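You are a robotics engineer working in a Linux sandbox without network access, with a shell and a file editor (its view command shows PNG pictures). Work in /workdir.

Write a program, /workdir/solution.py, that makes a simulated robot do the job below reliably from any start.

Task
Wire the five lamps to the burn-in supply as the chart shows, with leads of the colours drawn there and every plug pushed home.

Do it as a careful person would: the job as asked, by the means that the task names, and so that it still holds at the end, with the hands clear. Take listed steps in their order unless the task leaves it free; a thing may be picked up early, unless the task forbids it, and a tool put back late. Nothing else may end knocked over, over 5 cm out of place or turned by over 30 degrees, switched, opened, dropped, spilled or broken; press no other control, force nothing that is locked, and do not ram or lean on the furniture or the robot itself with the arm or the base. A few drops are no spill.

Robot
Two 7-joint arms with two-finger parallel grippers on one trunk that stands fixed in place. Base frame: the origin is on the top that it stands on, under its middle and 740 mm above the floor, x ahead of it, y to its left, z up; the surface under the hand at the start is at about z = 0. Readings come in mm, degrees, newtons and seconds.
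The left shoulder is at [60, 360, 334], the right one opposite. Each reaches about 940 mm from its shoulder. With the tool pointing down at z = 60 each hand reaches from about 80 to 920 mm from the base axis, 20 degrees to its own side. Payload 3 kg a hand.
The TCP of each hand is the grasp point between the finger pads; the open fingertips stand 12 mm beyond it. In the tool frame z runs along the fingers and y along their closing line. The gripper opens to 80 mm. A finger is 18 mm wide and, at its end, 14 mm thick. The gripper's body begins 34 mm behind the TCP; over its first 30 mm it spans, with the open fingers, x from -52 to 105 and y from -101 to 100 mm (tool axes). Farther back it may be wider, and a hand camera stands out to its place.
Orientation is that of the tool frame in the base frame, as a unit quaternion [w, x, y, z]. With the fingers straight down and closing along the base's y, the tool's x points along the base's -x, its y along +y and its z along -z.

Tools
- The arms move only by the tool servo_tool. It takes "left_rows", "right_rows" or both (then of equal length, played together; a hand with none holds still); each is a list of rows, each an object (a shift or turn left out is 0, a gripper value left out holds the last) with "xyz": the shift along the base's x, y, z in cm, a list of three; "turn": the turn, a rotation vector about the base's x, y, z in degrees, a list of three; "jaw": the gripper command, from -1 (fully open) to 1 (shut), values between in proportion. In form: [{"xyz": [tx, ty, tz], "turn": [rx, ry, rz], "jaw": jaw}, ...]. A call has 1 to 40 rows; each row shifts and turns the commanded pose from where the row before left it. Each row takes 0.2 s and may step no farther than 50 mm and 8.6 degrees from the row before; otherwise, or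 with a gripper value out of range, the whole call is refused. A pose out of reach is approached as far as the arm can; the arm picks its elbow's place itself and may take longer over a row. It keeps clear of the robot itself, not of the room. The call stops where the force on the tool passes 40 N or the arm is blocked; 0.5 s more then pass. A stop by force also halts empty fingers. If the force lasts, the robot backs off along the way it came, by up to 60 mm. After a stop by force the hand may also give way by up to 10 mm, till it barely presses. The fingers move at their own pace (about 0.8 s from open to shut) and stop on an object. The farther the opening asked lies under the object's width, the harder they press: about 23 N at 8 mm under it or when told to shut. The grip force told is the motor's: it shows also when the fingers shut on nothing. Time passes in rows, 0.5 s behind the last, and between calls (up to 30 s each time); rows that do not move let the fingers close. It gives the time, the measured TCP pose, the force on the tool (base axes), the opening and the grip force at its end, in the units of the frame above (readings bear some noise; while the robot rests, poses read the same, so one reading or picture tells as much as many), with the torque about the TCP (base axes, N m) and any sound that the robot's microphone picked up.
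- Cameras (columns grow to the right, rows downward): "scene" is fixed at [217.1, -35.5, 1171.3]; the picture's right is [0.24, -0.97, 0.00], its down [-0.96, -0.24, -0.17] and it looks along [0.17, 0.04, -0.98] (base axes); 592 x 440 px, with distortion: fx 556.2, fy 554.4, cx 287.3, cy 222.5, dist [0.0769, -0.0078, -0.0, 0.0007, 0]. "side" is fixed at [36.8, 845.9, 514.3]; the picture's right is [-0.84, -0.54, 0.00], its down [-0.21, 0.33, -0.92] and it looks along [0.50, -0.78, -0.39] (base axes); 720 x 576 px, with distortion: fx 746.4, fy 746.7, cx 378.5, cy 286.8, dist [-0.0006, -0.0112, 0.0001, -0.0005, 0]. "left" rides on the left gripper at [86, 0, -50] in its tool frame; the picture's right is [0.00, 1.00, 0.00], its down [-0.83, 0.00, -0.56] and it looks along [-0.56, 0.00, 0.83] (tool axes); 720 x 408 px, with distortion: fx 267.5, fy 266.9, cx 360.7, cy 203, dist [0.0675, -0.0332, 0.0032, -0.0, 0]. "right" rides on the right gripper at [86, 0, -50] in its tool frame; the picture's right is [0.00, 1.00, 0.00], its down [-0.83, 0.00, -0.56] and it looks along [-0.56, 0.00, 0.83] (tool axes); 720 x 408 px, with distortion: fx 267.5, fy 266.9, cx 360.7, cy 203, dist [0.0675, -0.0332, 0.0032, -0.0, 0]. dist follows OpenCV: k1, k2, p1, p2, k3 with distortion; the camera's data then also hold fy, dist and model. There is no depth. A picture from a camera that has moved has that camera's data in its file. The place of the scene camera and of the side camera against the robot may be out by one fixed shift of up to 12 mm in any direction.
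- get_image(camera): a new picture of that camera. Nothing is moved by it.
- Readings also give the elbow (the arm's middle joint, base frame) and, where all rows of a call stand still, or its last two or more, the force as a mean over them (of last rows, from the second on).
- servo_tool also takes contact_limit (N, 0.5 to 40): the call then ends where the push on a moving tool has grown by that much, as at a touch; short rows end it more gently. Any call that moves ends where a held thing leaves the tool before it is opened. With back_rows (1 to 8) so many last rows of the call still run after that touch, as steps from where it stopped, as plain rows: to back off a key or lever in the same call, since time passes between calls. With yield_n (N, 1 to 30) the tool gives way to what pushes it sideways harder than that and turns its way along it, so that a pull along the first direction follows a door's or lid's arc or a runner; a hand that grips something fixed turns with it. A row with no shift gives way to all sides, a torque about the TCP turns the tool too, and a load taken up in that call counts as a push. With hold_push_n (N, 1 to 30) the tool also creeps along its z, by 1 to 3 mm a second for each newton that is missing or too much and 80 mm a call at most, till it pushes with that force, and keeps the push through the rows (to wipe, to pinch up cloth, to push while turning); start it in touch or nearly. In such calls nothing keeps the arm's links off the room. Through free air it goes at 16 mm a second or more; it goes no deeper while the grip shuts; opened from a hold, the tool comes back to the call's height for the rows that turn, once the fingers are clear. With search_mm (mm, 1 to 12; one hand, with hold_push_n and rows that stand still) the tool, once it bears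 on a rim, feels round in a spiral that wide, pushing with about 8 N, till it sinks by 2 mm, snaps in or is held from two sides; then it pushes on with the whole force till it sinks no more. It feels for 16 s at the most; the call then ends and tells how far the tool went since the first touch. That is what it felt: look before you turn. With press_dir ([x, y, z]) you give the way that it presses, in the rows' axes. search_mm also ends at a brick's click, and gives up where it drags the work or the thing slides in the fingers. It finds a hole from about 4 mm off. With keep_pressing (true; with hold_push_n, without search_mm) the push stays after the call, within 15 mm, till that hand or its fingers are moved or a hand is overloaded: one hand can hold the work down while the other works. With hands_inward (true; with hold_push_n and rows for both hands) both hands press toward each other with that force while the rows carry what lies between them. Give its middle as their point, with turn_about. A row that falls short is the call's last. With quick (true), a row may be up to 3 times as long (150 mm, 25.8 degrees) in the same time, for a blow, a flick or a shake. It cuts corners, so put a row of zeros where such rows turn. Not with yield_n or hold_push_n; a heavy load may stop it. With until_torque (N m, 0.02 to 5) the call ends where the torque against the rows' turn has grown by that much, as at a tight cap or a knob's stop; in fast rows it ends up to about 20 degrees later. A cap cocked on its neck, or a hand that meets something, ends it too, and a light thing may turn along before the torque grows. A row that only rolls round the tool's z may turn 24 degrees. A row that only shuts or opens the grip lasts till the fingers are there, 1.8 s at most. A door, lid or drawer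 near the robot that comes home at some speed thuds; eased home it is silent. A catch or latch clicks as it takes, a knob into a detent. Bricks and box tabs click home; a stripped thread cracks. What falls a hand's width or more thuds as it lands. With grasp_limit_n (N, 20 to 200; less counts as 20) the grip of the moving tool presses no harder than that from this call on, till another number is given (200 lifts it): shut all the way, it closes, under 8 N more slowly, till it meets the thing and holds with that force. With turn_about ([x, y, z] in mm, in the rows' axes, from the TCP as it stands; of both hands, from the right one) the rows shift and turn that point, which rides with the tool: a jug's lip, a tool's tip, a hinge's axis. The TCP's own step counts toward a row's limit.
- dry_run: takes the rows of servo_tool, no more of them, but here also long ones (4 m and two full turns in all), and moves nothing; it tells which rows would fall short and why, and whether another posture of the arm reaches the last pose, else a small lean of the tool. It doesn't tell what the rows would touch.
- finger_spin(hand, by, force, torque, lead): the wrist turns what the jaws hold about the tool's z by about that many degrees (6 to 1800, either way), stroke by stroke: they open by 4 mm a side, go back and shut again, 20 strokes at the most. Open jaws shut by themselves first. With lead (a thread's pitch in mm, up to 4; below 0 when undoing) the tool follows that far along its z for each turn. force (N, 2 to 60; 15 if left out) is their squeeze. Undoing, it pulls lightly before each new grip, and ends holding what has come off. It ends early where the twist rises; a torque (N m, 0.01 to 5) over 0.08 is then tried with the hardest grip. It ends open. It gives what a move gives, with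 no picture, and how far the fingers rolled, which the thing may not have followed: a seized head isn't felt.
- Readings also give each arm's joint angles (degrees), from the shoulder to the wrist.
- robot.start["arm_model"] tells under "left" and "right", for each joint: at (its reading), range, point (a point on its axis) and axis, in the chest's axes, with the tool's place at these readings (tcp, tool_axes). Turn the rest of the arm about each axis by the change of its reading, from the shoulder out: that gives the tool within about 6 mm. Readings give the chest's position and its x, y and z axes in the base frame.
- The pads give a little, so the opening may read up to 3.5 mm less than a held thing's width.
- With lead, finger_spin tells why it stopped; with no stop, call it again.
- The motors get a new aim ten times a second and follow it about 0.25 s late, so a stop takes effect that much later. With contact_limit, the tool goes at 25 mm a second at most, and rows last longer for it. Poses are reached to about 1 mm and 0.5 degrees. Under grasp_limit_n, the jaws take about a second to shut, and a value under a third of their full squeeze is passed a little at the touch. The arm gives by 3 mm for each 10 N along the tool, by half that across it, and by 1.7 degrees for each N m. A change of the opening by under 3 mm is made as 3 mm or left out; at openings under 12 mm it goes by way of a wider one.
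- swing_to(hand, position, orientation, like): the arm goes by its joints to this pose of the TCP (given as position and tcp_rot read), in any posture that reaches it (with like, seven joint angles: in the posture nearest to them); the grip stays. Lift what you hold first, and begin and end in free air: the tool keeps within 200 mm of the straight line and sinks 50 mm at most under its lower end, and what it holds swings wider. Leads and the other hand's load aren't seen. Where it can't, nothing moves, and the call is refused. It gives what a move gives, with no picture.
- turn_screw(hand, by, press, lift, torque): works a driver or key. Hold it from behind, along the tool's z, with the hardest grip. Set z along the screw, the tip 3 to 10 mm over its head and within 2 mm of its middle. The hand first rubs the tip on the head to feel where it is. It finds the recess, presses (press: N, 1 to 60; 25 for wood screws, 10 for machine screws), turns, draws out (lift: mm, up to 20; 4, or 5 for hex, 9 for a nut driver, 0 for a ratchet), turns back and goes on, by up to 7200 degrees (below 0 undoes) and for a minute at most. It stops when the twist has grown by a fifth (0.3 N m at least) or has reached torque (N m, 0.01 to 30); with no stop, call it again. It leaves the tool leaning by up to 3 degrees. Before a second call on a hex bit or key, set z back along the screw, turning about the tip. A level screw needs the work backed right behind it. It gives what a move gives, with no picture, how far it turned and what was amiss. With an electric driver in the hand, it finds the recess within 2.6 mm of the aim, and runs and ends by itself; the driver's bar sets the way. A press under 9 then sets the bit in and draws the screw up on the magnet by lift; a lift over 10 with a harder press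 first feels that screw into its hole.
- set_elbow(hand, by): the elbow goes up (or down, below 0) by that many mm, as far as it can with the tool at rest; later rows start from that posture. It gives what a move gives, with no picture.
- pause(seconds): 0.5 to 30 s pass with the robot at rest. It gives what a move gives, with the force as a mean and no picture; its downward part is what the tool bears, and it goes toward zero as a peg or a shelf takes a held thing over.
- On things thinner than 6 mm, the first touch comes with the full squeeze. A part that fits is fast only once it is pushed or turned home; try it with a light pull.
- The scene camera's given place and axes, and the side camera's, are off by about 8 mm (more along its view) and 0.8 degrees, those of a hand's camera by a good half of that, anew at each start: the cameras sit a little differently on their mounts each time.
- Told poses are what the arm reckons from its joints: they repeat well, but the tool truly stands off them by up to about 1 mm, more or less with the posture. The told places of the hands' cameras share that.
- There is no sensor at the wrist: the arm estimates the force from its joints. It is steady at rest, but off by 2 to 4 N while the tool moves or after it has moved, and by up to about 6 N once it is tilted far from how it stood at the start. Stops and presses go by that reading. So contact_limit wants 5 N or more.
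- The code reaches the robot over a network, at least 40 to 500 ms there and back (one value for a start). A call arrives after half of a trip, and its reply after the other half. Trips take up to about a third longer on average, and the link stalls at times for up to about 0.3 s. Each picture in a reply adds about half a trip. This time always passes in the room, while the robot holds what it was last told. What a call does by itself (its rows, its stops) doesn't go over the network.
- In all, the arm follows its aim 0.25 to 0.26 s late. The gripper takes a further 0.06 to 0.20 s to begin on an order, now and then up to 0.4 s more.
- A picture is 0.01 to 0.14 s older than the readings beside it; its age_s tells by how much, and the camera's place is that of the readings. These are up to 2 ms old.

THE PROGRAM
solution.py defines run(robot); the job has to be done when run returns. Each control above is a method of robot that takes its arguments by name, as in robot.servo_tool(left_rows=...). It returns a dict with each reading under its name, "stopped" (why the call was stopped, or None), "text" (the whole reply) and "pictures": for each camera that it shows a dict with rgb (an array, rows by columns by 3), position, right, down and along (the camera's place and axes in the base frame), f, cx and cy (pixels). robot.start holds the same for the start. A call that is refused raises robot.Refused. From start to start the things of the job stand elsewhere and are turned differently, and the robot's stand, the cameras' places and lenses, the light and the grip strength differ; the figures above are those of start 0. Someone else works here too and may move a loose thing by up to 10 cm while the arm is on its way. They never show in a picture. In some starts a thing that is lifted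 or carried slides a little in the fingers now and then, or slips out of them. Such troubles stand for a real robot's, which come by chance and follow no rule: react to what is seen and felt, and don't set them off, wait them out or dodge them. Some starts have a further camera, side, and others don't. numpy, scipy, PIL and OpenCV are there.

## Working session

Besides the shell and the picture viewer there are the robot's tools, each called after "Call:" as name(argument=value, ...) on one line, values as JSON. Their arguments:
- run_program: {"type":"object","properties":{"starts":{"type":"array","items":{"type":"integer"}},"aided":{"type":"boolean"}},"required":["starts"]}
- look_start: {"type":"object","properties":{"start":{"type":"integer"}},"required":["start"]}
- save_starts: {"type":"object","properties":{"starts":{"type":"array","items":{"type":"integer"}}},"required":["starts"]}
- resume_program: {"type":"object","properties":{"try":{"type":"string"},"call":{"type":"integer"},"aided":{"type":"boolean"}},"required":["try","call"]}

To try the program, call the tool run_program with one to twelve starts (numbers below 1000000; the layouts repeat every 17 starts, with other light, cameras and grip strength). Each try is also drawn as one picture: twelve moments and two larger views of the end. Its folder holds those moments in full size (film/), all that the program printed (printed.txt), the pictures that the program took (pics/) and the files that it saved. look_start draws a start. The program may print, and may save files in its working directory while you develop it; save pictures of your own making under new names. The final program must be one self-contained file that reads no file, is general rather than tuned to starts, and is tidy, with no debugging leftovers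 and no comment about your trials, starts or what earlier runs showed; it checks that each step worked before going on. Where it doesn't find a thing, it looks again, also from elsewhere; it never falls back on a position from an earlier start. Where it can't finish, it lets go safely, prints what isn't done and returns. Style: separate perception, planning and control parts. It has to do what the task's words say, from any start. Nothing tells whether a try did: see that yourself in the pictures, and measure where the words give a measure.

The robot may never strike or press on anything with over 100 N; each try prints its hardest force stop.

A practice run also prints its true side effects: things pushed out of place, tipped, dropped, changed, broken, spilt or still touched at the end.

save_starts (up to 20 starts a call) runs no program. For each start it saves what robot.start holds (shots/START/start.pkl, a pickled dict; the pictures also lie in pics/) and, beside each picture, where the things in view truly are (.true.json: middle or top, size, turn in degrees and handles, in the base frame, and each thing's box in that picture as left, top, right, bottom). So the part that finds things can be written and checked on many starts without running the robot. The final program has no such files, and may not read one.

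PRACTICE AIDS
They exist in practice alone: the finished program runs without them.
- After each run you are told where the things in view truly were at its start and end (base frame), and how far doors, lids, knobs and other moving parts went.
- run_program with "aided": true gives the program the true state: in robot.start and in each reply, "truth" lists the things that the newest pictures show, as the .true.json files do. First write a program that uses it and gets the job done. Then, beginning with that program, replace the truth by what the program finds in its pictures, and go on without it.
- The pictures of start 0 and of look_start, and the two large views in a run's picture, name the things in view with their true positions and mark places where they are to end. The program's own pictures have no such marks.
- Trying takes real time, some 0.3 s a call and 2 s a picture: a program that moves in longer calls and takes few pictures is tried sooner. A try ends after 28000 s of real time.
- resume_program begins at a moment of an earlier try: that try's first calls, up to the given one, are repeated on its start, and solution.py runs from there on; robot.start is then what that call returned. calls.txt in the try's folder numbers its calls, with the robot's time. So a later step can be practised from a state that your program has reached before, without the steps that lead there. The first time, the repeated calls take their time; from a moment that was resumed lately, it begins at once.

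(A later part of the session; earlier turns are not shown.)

View /workdir/v/m0.png

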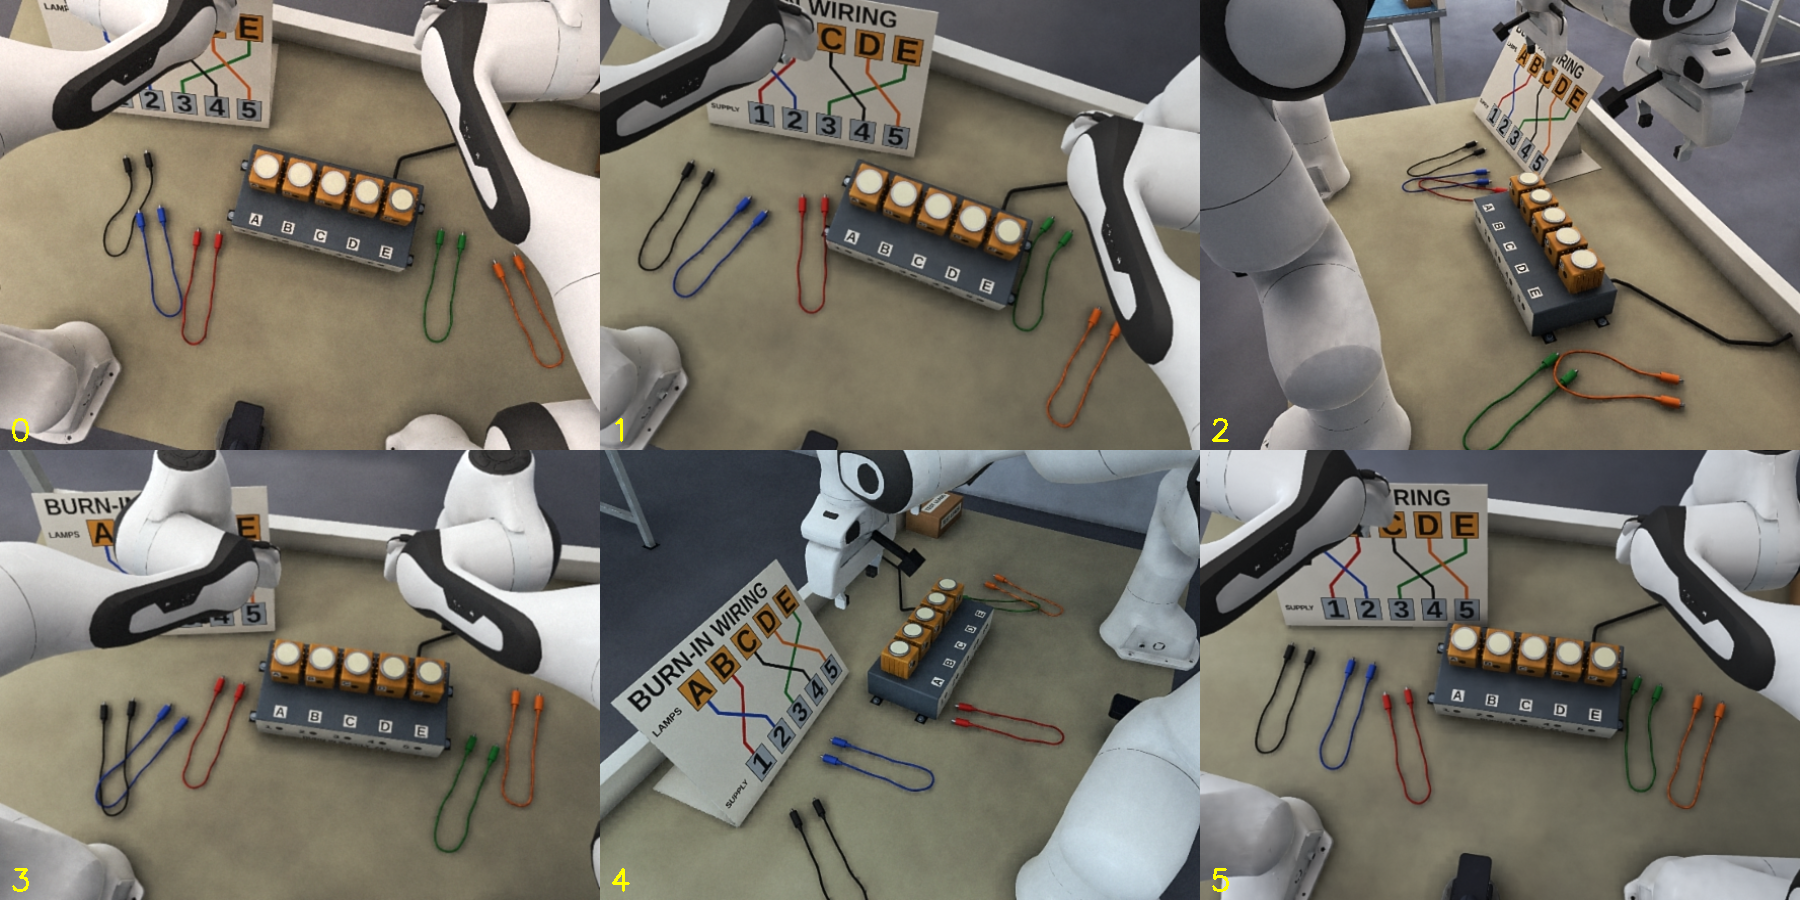

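View /workdir/v/m1.png

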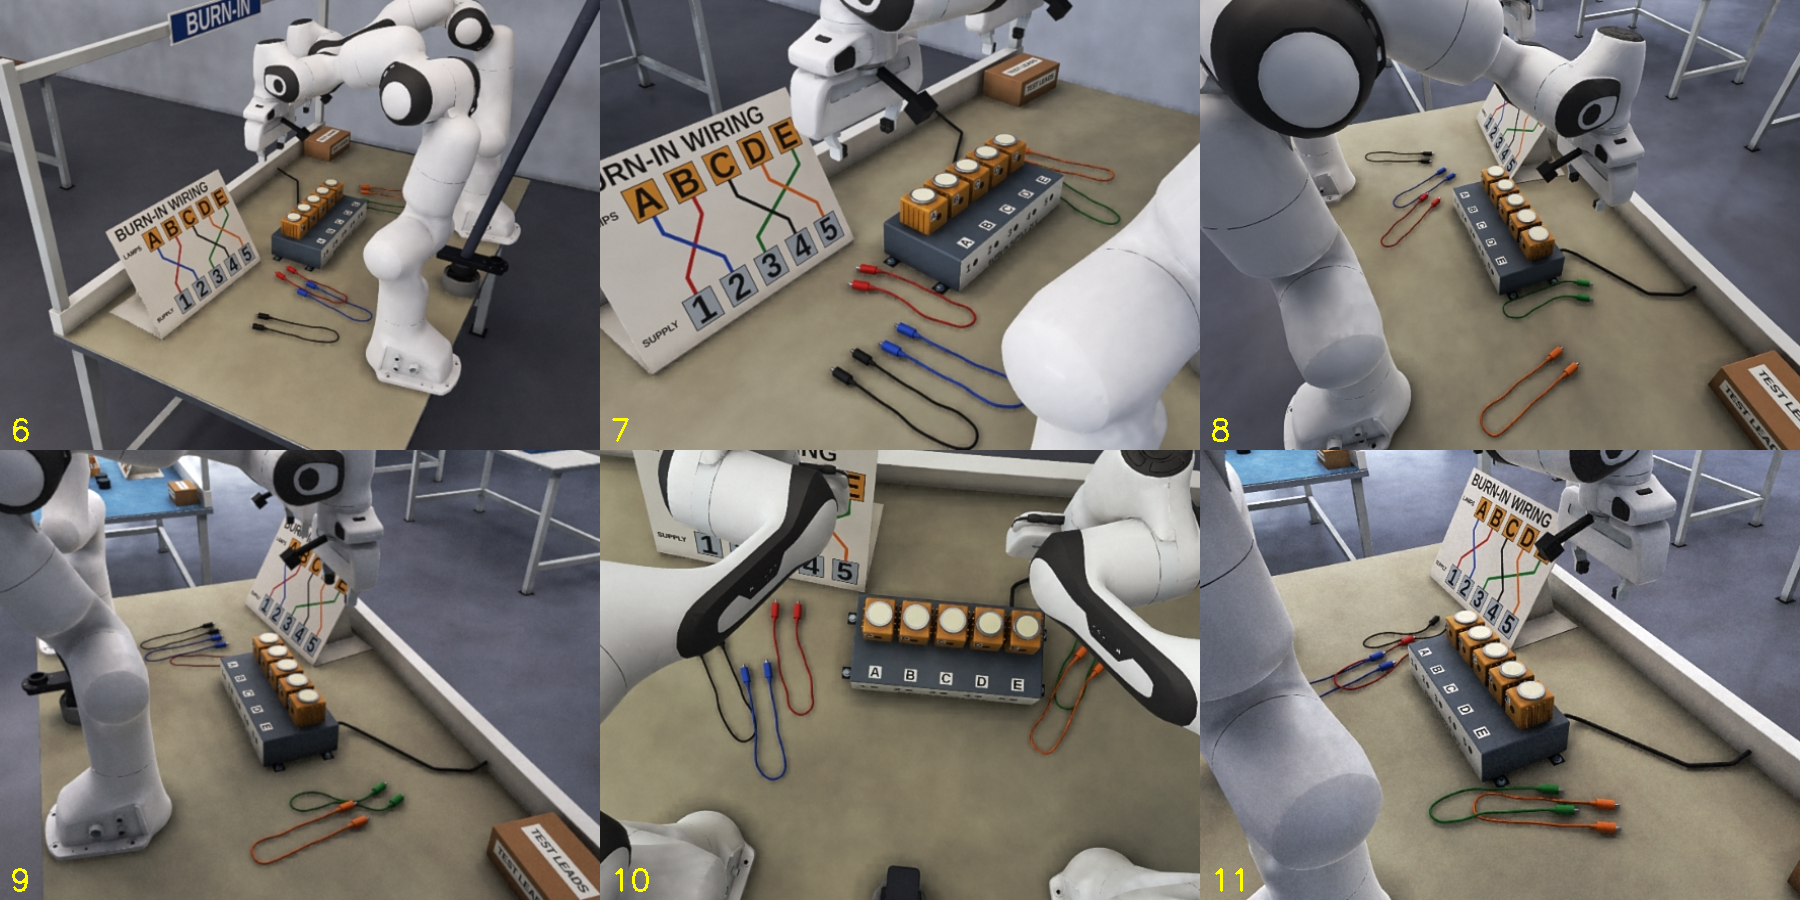

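View /workdir/v/m2.png

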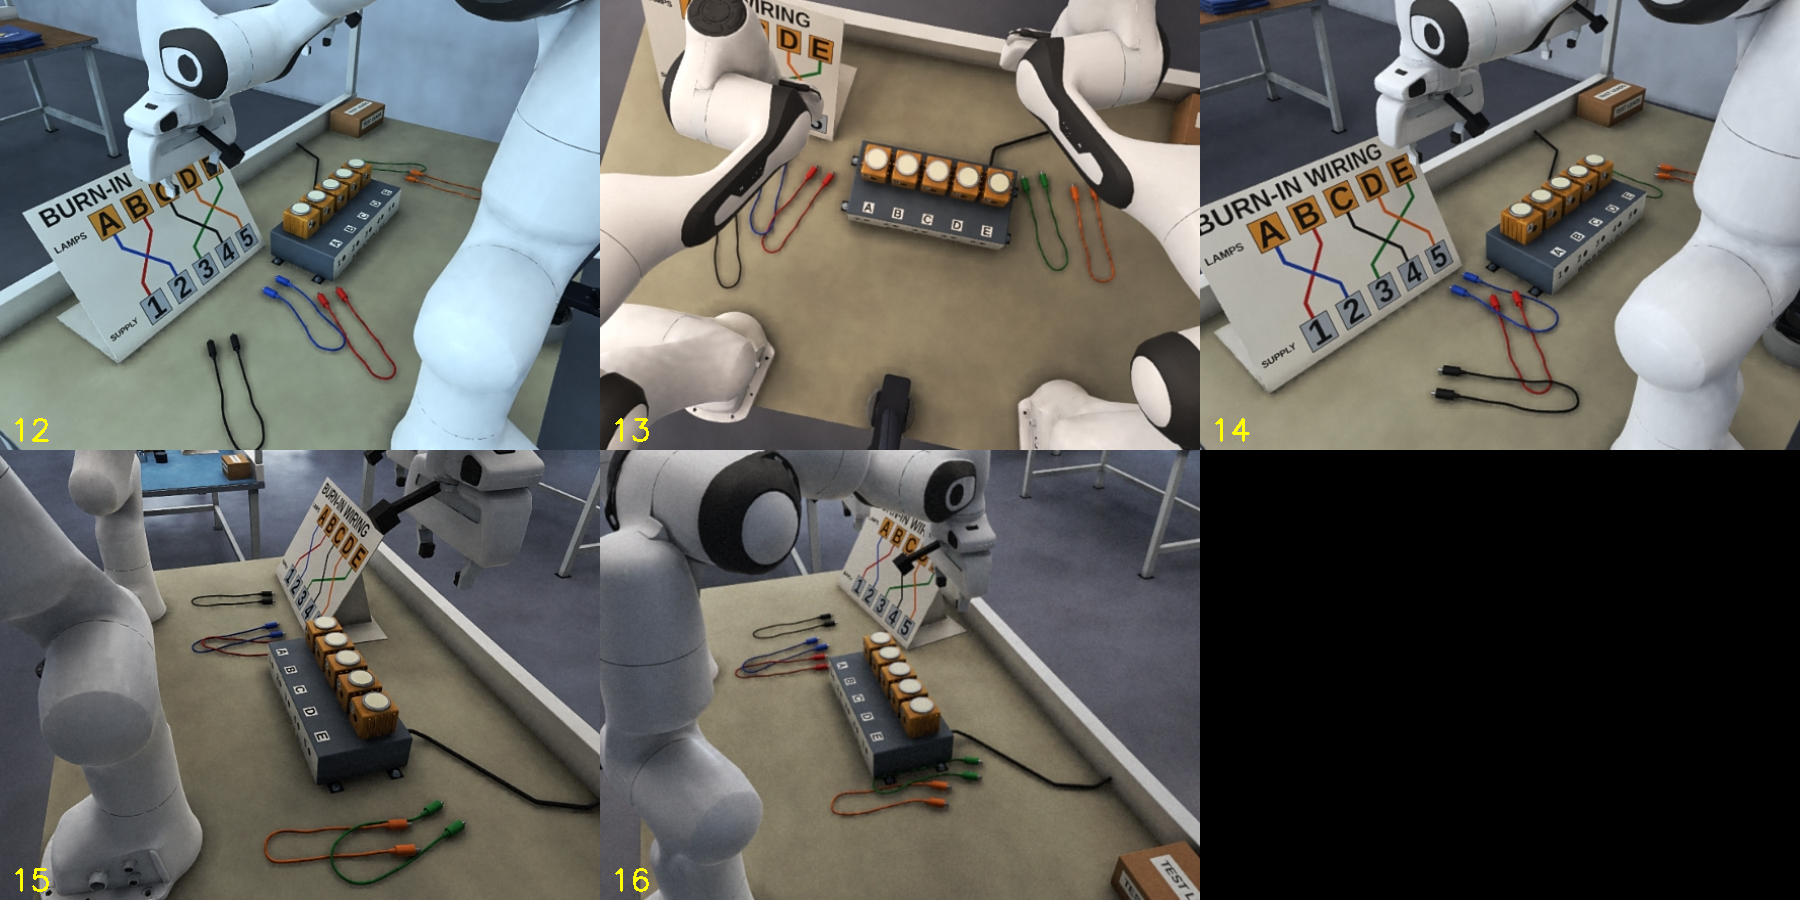

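```bash
cd /workdir; python3 -c "
import json,glob
for i in range(17):
    th={}
    for f in glob.glob(f'shots/{i}/pics/*.true.json'):
        for t in json.load(open(f))['things']:
            th[(t['name'],tuple(t['centre']))]=t
    print(i,' '.join(f\"{t['name'].split()[0][:3]}({t['centre'][0]:.0f},{t['centre'][1]:.0f},{t['centre'][2]:.0f};{t['yaw']+90:.0f},{t['tilt']})\" for k,t in sorted(th.items()) if 'lead' not in t['name']))
"
python3 -c "
import pickle,numpy as np,cv2
s=pickle.load(open('shots/0/start.pkl','rb'))
a=s['pictures']['side']['rgb'][200:440,320:600]
s=pickle.load(open('shots/7/start.pkl','rb'))
b=s['pictures']['scene']['rgb'][110:350,220:500]
cv2.imwrite('v/a.png',cv2.resize(np.hstack([a,b]),None,fx=3.2,fy=3.2,interpolation=cv2.INTER_CUBIC)[...,::-1])
"
```

```text
0 bla(458,375,7;29,90) bla(479,336,7;29,90) blu(354,315,7;28,90) blu(374,276,7;28,90) gre(469,-289,7;2,90) gre(471,-333,7;2,90) ora(433,-415,7;35,90) ora(458,-451,7;35,90) red(345,193,7;7,90) red(350,149,7;7,90) wir(676,331,133;8,0)
1 bla(426,395,7;-4,90) bla(430,439,7;-4,90) blu(387,268,7;-20,90) blu(402,310,7;-20,90) gre(558,-304,7;-19,90) gre(572,-262,7;-19,90) ora(423,-439,7;-11,90) ora(431,-395,7;-11,90) red(441,202,7;20,90) red(457,160,7;20,89) wir(670,254,133;11,0)
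2 bla(470,379,7;14,90) bla(482,337,7;14,90) blu(446,203,7;-12,89) blu(456,246,7;-13,90) gre(390,-333,7;21,90) gre(405,-375,7;21,90) ora(542,-467,7;-34,90) ora(567,-431,7;-33,90) red(441,120,7;-30,90) red(478,152,7;-36,90) wir(650,360,133;5,0)
3 bla(373,432,7;15,90) bla(389,380,7;6,90) blu(370,275,7;-28,90) blu(391,314,7;-25,90) gre(401,-324,7;-18,90) gre(415,-283,7;-18,90) ora(516,-408,7;-6,90) ora(521,-364,7;-6,90) red(456,174,7;-10,90) red(463,217,7;-10,90) wir(659,351,133;11,0)
4 bla(486,415,7;-33,90) bla(510,452,7;-33,90) blu(524,318,7;8,90) blu(530,274,7;8,90) gre(472,-268,7;30,90) gre(489,-303,7;22,90) ora(427,-443,7;-15,90) ora(440,-396,7;-9,89) red(327,107,7;13,90) red(337,64,7;13,90) wir(701,306,133;4,0)
5 bla(409,400,7;-5,90) bla(413,443,7;-5,90) blu(396,270,7;-5,90) blu(399,314,7;-5,90) gre(435,-308,7;-17,90) gre(447,-266,7;-16,90) ora(415,-430,7;-14,90) ora(426,-387,7;-14,90) red(337,224,7;23,90) red(354,184,7;23,90) wir(597,272,133;8,0)
6 bla(404,439,7;13,90) bla(413,396,7;13,90) blu(365,212,7;-8,90) blu(371,256,7;-8,90) gre(426,-324,7;14,90) ora(452,-386,7;20,90) ora(466,-427,7;20,90) red(450,174,7;-18,90) red(464,216,7;-18,90) wir(670,373,133;-5,0)
7 bla(402,380,7;3,90) bla(404,337,7;3,90) blu(382,296,7;8,90) blu(388,252,7;8,90) gre(457,-311,7;-16,90) gre(469,-269,7;-16,90) ora(537,-319,7;14,90) ora(547,-362,7;14,90) red(514,222,7;26,90) red(533,183,7;26,90) wir(712,343,133;0,0)
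8 bla(361,366,7;-26,90) bla(380,406,7;-26,90) blu(395,296,7;25,90) blu(413,256,7;25,90) gre(559,-306,7;-32,90) gre(583,-268,7;-32,90) ora(430,-407,7;16,90) ora(443,-449,7;16,90) red(306,187,7;39,90) red(334,152,7;39,90) wir(690,354,133;-7,0)
9 bla(366,313,7;8,90) bla(372,270,7;8,90) blu(369,231,7;3,90) blu(372,188,7;0,90) gre(525,-466,7;22,90) gre(542,-506,7;22,90) ora(444,-489,7;7,90) ora(449,-533,7;7,90) red(412,66,7;-22,90) red(429,106,7;-22,90) wir(636,228,133;9,0)
10 bla(433,428,7;29,90) bla(455,390,7;29,90) blu(387,329,7;20,89) blu(400,288,7;16,90) gre(567,-370,7;-20,90) gre(582,-328,7;-20,90) ora(464,-348,7;-38,90) ora(491,-314,7;-38,90) red(520,290,7;3,90) red(522,246,7;3,90) wir(692,317,133;-6,0)
11 bla(448,278,7;37,90) bla(475,243,7;37,90) blu(279,199,7;11,90) blu(288,155,7;11,90) gre(420,-336,7;-29,90) gre(421,-290,7;-33,90) ora(458,-391,7;-33,90) ora(483,-355,7;-34,90) red(361,226,7;16,90) red(373,184,7;16,90) wir(636,306,133;4,0)
12 bla(444,376,7;-37,90) bla(470,411,7;-37,90) blu(468,188,7;-1,90) blu(469,232,7;-1,90) gre(574,-367,7;30,90) gre(595,-405,7;30,90) ora(414,-391,7;3,90) ora(416,-435,7;3,90) red(342,151,7;-32,90) red(365,189,7;-32,90) wir(679,313,133;-1,0)
13 bla(370,479,7;16,90) bla(382,436,7;16,90) blu(509,340,7;-4,90) blu(514,383,7;-2,90) gre(542,-209,7;24,90) gre(559,-249,7;24,90) ora(543,-322,7;20,90) ora(559,-364,7;20,90) red(462,240,7;-24,90) red(470,280,7;-24,90) wir(671,449,133;-6,0)
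14 bla(371,468,7;32,90) bla(395,430,7;33,90) blu(518,285,7;12,90) blu(527,242,7;12,90) gre(595,-308,7;-2,90) gre(596,-264,7;-2,90) ora(426,-362,7;21,90) ora(441,-403,7;20,90) red(420,228,7;-35,90) red(445,264,7;-35,90) wir(671,432,133;-2,0)
15 bla(398,313,7;-13,90) bla(408,356,7;-12,90) blu(378,189,7;5,90) blu(381,144,7;3,88) gre(493,-421,7;17,90) gre(506,-463,7;17,90) ora(416,-477,7;-12,90) ora(425,-434,7;-12,90) red(374,59,7;-17,90) red(406,101,7;-23,90) wir(553,274,133;-3,0)
16 bla(442,516,7;1,90) bla(443,472,7;1,90) blu(377,402,7;10,90) blu(394,364,7;6,90) gre(563,-181,7;-28,90) gre(584,-142,7;-28,90) ora(474,-224,7;-30,90) ora(496,-186,7;-30,90) red(373,277,7;-7,90) red(378,321,7;-5,90) wir(658,514,133;11,0)
```

View /workdir/v/a.png

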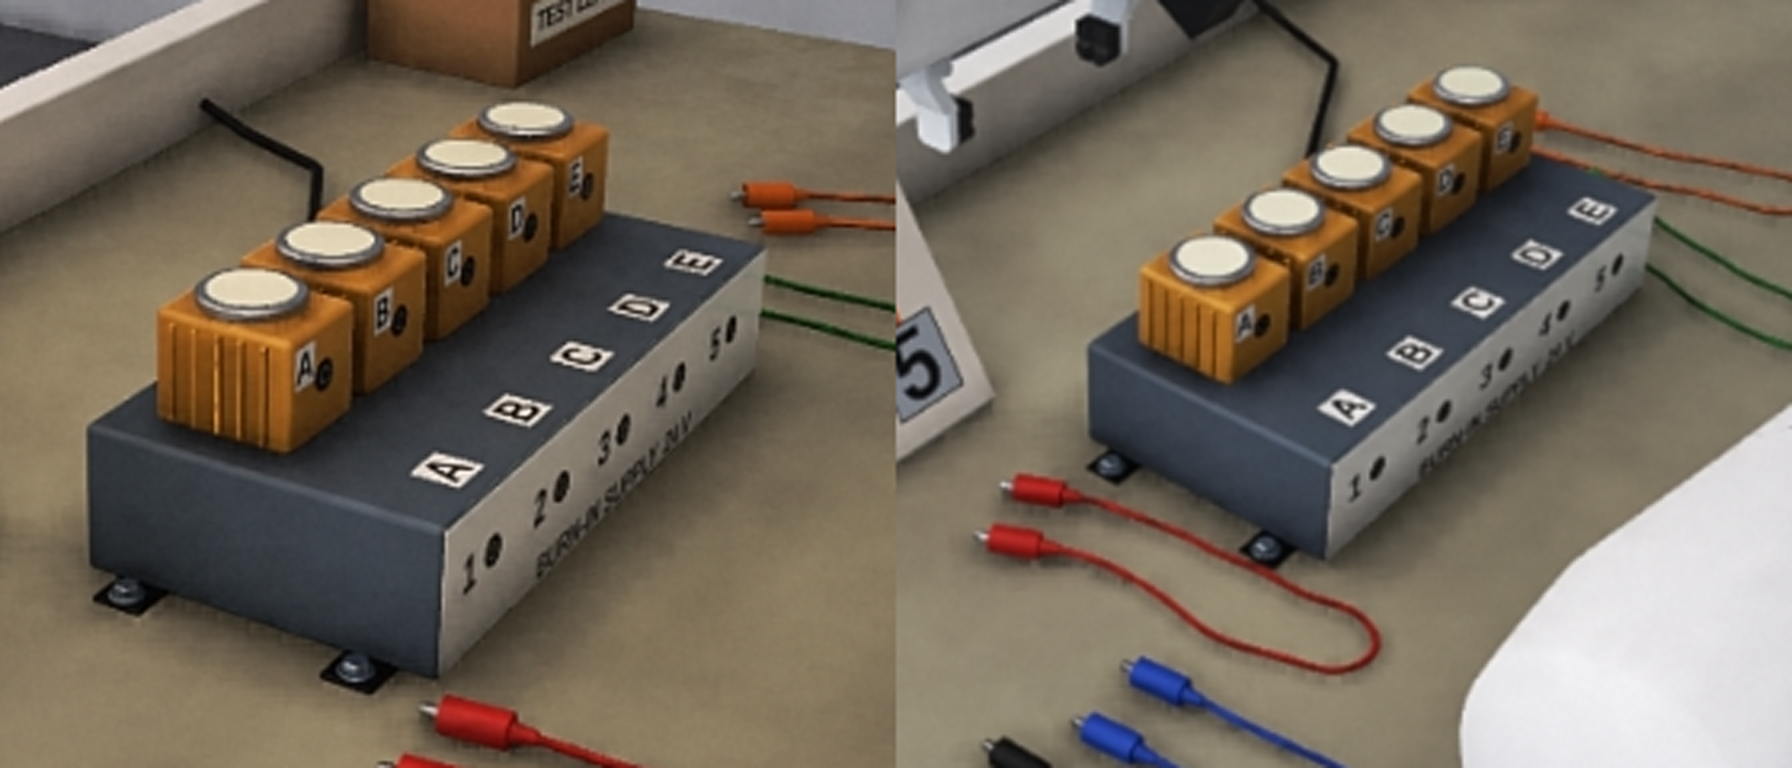

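```bash
mkdir -p /workdir/dev && cd /workdir && cat > dev/base.py <<'EOF'
import numpy as np, pickle, time
from scipy.spatial.transform import Rotation as Rot
DOWN = np.array([[-1.,0,0],[0,1,0],[0,0,-1]])
def rz(a): return Rot.from_euler('z',a,degrees=True).as_matrix()
def ry(a): return Rot.from_euler('y',a,degrees=True).as_matrix()
def rx(a): return Rot.from_euler('x',a,degrees=True).as_matrix()
class Rig:
    def __init__(s,robot):
        s.r=robot; s.last=robot.start; s.log=[]
    def pose(s,h):
        q=s.last[h+'_tcp_rot']
        return np.array(s.last[h+'_position']), Rot.from_quat([q[1],q[2],q[3],q[0]]).as_matrix()
    def move(s,h,p,R=None,jaw=None,step=40,still=1,**kw):
        p0,R0=s.pose(h)
        if R is None: R=R0
        d=np.array(p)-p0; rv=Rot.from_matrix(R@R0.T).as_rotvec(degrees=True)
        n=int(max(1,np.ceil(np.linalg.norm(d)/step),np.ceil(np.linalg.norm(rv)/8)))
        rows=[{'xyz':(d/n/10).tolist(),'turn':(rv/n).tolist()} for _ in range(n)]+[{} for _ in range(still)]
        for r in rows:
            r.setdefault('xyz',[0,0,0])
            if jaw is not None: r['jaw']=jaw
        t=time.time()
        s.last=s.r.servo_tool(**{h+'_rows':rows},**kw)
        L=s.last
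        print('move',h,np.round(p,1),'->',L[h+'_position'],'rot err',np.round(Rot.from_matrix(s.pose(h)[1]@R.T).as_rotvec(degrees=True),2),'F',L[h+'_contact_force'],'w',L[h+'_gripper_width'],L['stopped'],list(L.get('pictures',{})),'clk',L['clock'],round(time.time()-t,2))
        return s.last
    def shot(s,cam,tag=''):
        r=s.r.get_image(camera=cam)
        d=dict(r['pictures'][cam]); d['cam']=cam; d['tag']=tag
        if cam in('left','right'): d['tcp'],d['R']=s.pose(cam); d['w']=s.last[cam+'_gripper_width']
        s.log.append(d); s.img=r
        return d
    def save(s):
        pickle.dump(s.log,open('shots.pkl','wb'))
EOF
cat dev/base.py > solution.py; cat >> solution.py <<'EOF'
def run(robot):
    g=Rig(robot)
    r=g.move('left',[420,330,330],DOWN); print(r['text']); print(list(r.keys()))
    g.shot('left'); print(g.img['text'], list(g.img.keys()))
    g.move('left',[330,330,200],DOWN); g.shot('left')
    g.move('right',[330,-300,250],DOWN); g.shot('right')
    g.move('right',[330,-20,250],DOWN); g.shot('right')
    g.move('right',[340,-20,130],DOWN); g.shot('right')
    g.move('right',[340,-20,60],DOWN); g.shot('right')
    g.move('right',[320,-120,60],rz(25)@DOWN); g.shot('right')
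    g.move('right',[320,40,70],rz(-25)@DOWN); g.shot('right')
    g.move('right',[330,-20,140],rz(10)@ry(-30)@DOWN); g.shot('right'); g.shot('side'); g.shot('scene')
    g.move('right',[400,-20,170],rz(10)@DOWN); g.shot('right')
    g.move('right',[520,0,220],rz(10)@DOWN); g.shot('right')
    g.move('right',[470,-310,200],DOWN)
    g.move('right',[470,-310,100],DOWN); g.shot('right')
    g.move('right',[490,-289,50],rz(2)@DOWN); g.shot('right')
    g.save()
EOF
```

```text
(no output)
```

Call:
run_program(starts=[0], aided=true)

```text
start 0: the program ran to its end; ended at 30 s after 29 calls; force stops 1, the hardest at 40 N; side effects: none; picture: runs/002_start0/film.png
truly, at the start (base frame, mm): red lead middle [230.0, 157.0, 3.0]; red plug middle [345.0, 193.0, 7.0], turned -83.0 degrees; red plug middle [350.0, 149.0, 7.0], turned -83.0 degrees; blue lead middle [259.0, 241.0, 3.0]; blue plug middle [354.0, 315.0, 7.0], turned -62.0 degrees; blue plug middle [374.0, 276.0, 7.0], turned -62.0 degrees; green lead middle [352.0, -315.0, 3.0]; green plug middle [469.0, -289.0, 7.0], turned -88.0 degrees; green plug middle [471.0, -333.0, 7.0], turned -88.0 degrees; black lead middle [357.0, 345.0, 3.0]; black plug middle [458.0, 375.0, 7.0], turned -61.0 degrees; black plug middle [479.0, 336.0, 7.0], turned -61.0 degrees; orange lead middle [349.0, -501.0, 3.0]; orange plug middle [433.0, -415.0, 7.0], turned -55.0 degrees; orange plug middle [458.0, -451.0, 7.0], turned -55.0 degrees; wiring chart middle [676.0, 331.0, 133.0], turned -82.0 degrees
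truly, at the end (base frame, mm): red lead middle [230.0, 157.0, 3.0]; red plug middle [345.0, 193.0, 7.0], turned -83.0 degrees; red plug middle [350.0, 149.0, 7.0], turned -83.0 degrees; blue lead middle [259.0, 241.0, 3.0]; blue plug middle [354.0, 315.0, 7.0], turned -62.0 degrees; blue plug middle [374.0, 276.0, 7.0], turned -62.0 degrees; green lead middle [352.0, -315.0, 3.0]; green plug middle [469.0, -289.0, 7.0], turned -88.0 degrees; green plug middle [471.0, -333.0, 7.0], turned -88.0 degrees; black lead middle [357.0, 345.0, 3.0]; black plug middle [458.0, 375.0, 7.0], turned -61.0 degrees; black plug middle [479.0, 336.0, 7.0], turned -61.0 degrees; orange lead middle [349.0, -501.0, 3.0]; orange plug middle [433.0, -415.0, 7.0], turned -55.0 degrees; orange plug middle [458.0, -451.0, 7.0], turned -55.0 degrees; wiring chart middle [676.0, 331.0, 133.0], turned -82.0 degrees
t_elbow: [173.8, -330.9, 639.0]
left joints allow a turn about the tool's z of: [270.0, -170.0]
chest position: [-0.2, 0.0, 333.9]
chest axes: [[1.0, 0.0002, 0.0], [-0.0002, 1.0, 0.0], [0.0, 0.0, 1.0]]
['stopped', 'text', 'clock', 'left_position', 'left_tcp_rot', 'left_contact_force', 'left_torque', 'left_gripper_width', 'left_grip_force', 'left_joint angles', 'left_elbow', 'right_position', 'right_tcp_rot', 'right_contact_force', 'right_torque', 'right_gripper_width', 'right_grip_force', 'right_joint angles', 'right_elbow', "left joints allow a turn about the tool's z of", 'chest position', 'chest axes', 'truth', 'pictures']
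taken ['stopped', 'text', 'taken', 'truth', 'pictures']
move left [330 330 200] -> [330.4, 329.6, 200.8] rot err [0.   0.   0.11] F [-1.0, -2.1, 1.1] w 79.9 None [] clk 5.0 0.54
move right [ 330 -300  250] -> [329.3, -300.3, 249.4] rot err [ 0.11 -0.11 -0.11] F [1.4, -0.4, -1.4] w 79.9 None [] clk 8.0 0.61
move right [330 -20 250] -> [330.3, -20.0, 250.7] rot err [ 0.11  0.   -0.11] F [-1.1, -1.9, -1.2] w 79.9 None [] clk 10.6 0.48
move right [340 -20 130] -> [340.0, -19.3, 129.9] rot err [-0.11  0.23  0.34] F [1.8, -0.4, -0.5] w 79.9 None [] clk 12.4 0.36
move right [340 -20  60] -> [339.5, -20.4, 59.2] rot err [-0.11  0.11 -0.11] F [1.1, -0.7, -0.9] w 79.9 None [] clk 13.8 0.27
move right [ 320 -120   60] -> [320.7, -119.7, 61.0] rot err [ 0.14 -0.09  0.18] F [0.1, -0.3, -1.4] w 79.9 None [] clk 15.7 0.35
move right [320  40  70] -> [319.3, 39.7, 69.8] rot err [-0.16 -0.2  -0.29] F [-0.7, -2.0, 0.0] w 79.9 None [] clk 18.1 0.45
move right [330 -20 140] -> [330.6, -20.9, 139.7] rot err [-0.08 -0.03  0.08] F [1.1, -1.0, -2.6] w 79.9 None [] clk 20.3 0.41
move right [400 -20 170] -> [400.1, -19.4, 170.7] rot err [-0.03  0.34 -0.02] F [-0.5, -0.1, 0.3] w 79.9 None [] clk 22.6 0.36
move right [520   0 220] -> [520.0, -0.4, 219.7] rot err [ 0.01 -0.11  0.1 ] F [-1.3, -0.7, -1.3] w 79.9 None [] clk 24.5 0.35
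move right [ 470 -310  200] -> [470.1, -310.3, 199.7] rot err [0.11 0.11 0.  ] F [1.9, 0.8, 0.3] w 79.9 None [] clk 27.3 0.53
move right [ 470 -310  100] -> [469.5, -310.1, 99.8] rot err [-0.34 -0.23  0.  ] F [0.8, -1.5, -0.7] w 79.9 None [] clk 28.7 0.44
move right [ 490 -289   50] -> [476.8, -303.8, 83.4] rot err [ 0.23  0.23 -1.2 ] F [1.1, 0.6, -0.5] w 79.9 stopped in row 2 (right hand): the force on the tool passed its limit at 40 N (the readings are from after the stop); the commanded pose is now the measured one [] clk 29.9 0.25
```

View /workdir/runs/002_start0/film.png

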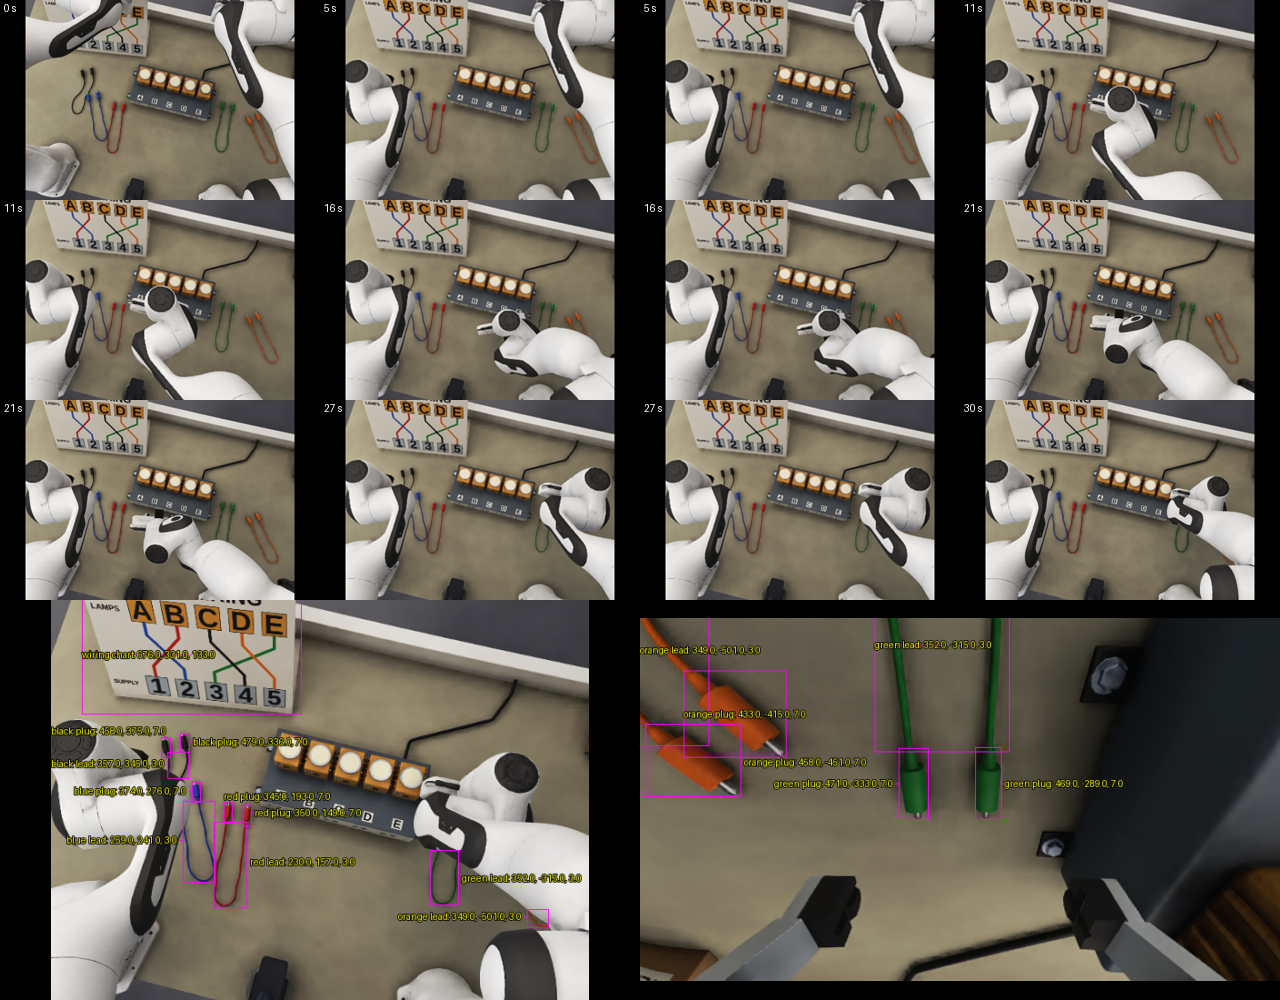

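```bash
cd /workdir; ls runs/002_start0 runs/002_start0/*/; head -30 runs/002_start0/printed.txt; cat runs/002_start0/calls.txt | cut -c1-200 | head
```

```text
runs/002_start0:
calls.txt
film
film.png
pics
printed.txt
shots.pkl
solution.py

runs/002_start0/film/:
00_0s.png
01_5s.png
02_5s.png
03_11s.png
04_11s.png
05_16s.png
06_16s.png
07_21s.png
08_21s.png
09_27s.png
10_27s.png
11_30s.png

runs/002_start0/pics/:
000_left.json
000_left.png
000_right.json
000_right.png
000_scene.json
000_scene.png
000_side.json
000_side.png
002_left.json
002_left.png
004_left.json
004_left.png
007_right.json
007_right.png
010_right.json
010_right.png
012_right.json
012_right.png
014_right.json
014_right.png
017_right.json
017_right.png
019_right.json
019_right.png
021_right.json
021_right.png
022_side.json
022_side.png
023_scene.json
023_scene.png
025_right.json
025_right.png
027_right.json
027_right.png
031_right.json
031_right.png
033_right.json
033_right.png
move left [420 330 330] -> [419.6, 330.2, 329.4] rot err [0. 0. 0.] F [-0.9, 0.2, 0.4] w 79.9 None [] clk 2.0 0.41
clock: 2.0
left_position: [419.6, 330.2, 329.4]
left_tcp_rot: [0.0, 0.0, 1.0, 0.0]
left_contact_force: [-0.9, 0.2, 0.4]
left_torque: [0.02, -0.31, -0.13]
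left_gripper_width: 79.9
left_grip_force: 0.0
left_joint angles: [4.0, -33.4, 0.7, 151.3, 0.5, 62.1, 4.4]
left_elbow: [-45.0, 365.9, 643.0]
right_position: [635.7, -202.2, 395.4]
right_tcp_rot: [0.0, 0.0, 1.0, 0.001]
right_contact_force: [0.1, -0.3, -0.1]
right_torque: [-0.11, 0.09, -0.06]
right_gripper_width: 79.9
right_grip_force: 0.1
right_joint angles: [10.5, 6.5, 5.0, 101.0, -0.5, 72.5, 15.6]
right_elbow: [173.8, -330.9, 639.0]
left joints allow a turn about the tool's z of: [270.0, -170.0]
chest position: [-0.2, 0.0, 333.9]
chest axes: [[1.0, 0.0002, 0.0], [-0.0002, 1.0, 0.0], [0.0, 0.0, 1.0]]
['stopped', 'text', 'clock', 'left_position', 'left_tcp_rot', 'left_contact_force', 'left_torque', 'left_gripper_width', 'left_grip_force', 'left_joint angles', 'left_elbow', 'right_position', 'right_tcp_rot', 'right_contact_force', 'right_torque', 'right_gripper_width', 'right_grip_force', 'right_joint angles', 'right_elbow', "left joints allow a turn about the tool's z of", 'chest position', 'chest axes', 'truth', 'pictures']
taken ['stopped', 'text', 'taken', 'truth', 'pictures']
move left [330 330 200] -> [330.4, 329.6, 200.8] rot err [0.   0.   0.11] F [-1.0, -2.1, 1.1] w 79.9 None [] clk 5.0 0.54
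move right [ 330 -300  250] -> [329.3, -300.3, 249.4] rot err [ 0.11 -0.11 -0.11] F [1.4, -0.4, -1.4] w 79.9 None [] clk 8.0 0.61
move right [330 -20 250] -> [330.3, -20.0, 250.7] rot err [ 0.11  0.   -0.11] F [-1.1, -1.9, -1.2] w 79.9 None [] clk 10.6 0.48
move right [340 -20 130] -> [340.0, -19.3, 129.9] rot err [-0.11  0.23  0.34] F [1.8, -0.4, -0.5] w 79.9 None [] clk 12.4 0.36
move right [340 -20  60] -> [339.5, -20.4, 59.2] rot err [-0.11  0.11 -0.11] F [1.1, -0.7, -0.9] w 79.9 None [] clk 13.8 0.27
move right [ 320 -120   60] -> [320.7, -119.7, 61.0] rot err [ 0.14 -0.09  0.18] F [0.1, -0.3, -1.4] w 79.9 None [] clk 15.7 0.35
move right [320  40  70] -> [319.3, 39.7, 69.8] rot err [-0.16 -0.2  -0.29] F [-0.7, -2.0, 0.0] w 79.9 None [] clk 18.1 0.45
1 2.0 s servo_tool
2 2.2 s get_image
3 5.0 s servo_tool
4 5.1 s get_image
5 8.0 s servo_tool
6 8.1 s get_image
7 10.6 s servo_tool
8 10.7 s get_image
9 12.4 s servo_tool
10 12.5 s get_image
```

```bash
cd /workdir; cat > dev/mont.py <<'EOF'
import sys,cv2,numpy as np,os
# usage: mont.py out cols scale files...
out,cols,sc=sys.argv[1],int(sys.argv[2]),float(sys.argv[3])
ims=[]
for f in sys.argv[4:]:
    im=cv2.imread(f)
    if 'left' in os.path.basename(f) or 'right' in os.path.basename(f): im=im[::-1,::-1]
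    im=cv2.resize(np.ascontiguousarray(im),None,fx=sc,fy=sc,interpolation=cv2.INTER_CUBIC if sc>1 else cv2.INTER_AREA)
    cv2.putText(im,os.path.basename(f)[:-4],(5,15),0,0.5,(0,255,255),1)
    ims.append(im)
H=max(i.shape[0] for i in ims);W=max(i.shape[1] for i in ims)
ims=[cv2.copyMakeBorder(i,0,H-i.shape[0],0,W-i.shape[1],0) for i in ims]
while len(ims)%cols: ims.append(ims[0]*0)
cv2.imwrite(out,np.vstack([np.hstack(ims[i:i+cols]) for i in range(0,len(ims),cols)]))
EOF
P=runs/002_start0/pics; python3 dev/mont.py v/a.png 2 1.2 $P/002_left.png $P/004_left.png $P/007_right.png $P/010_right.png $P/012_right.png $P/014_right.png;  python3 dev/mont.py v/b.png 2 1.2 $P/017_right.png $P/019_right.png $P/021_right.png $P/025_right.png $P/027_right.png $P/031_right.png
```

```text
(no output)
```

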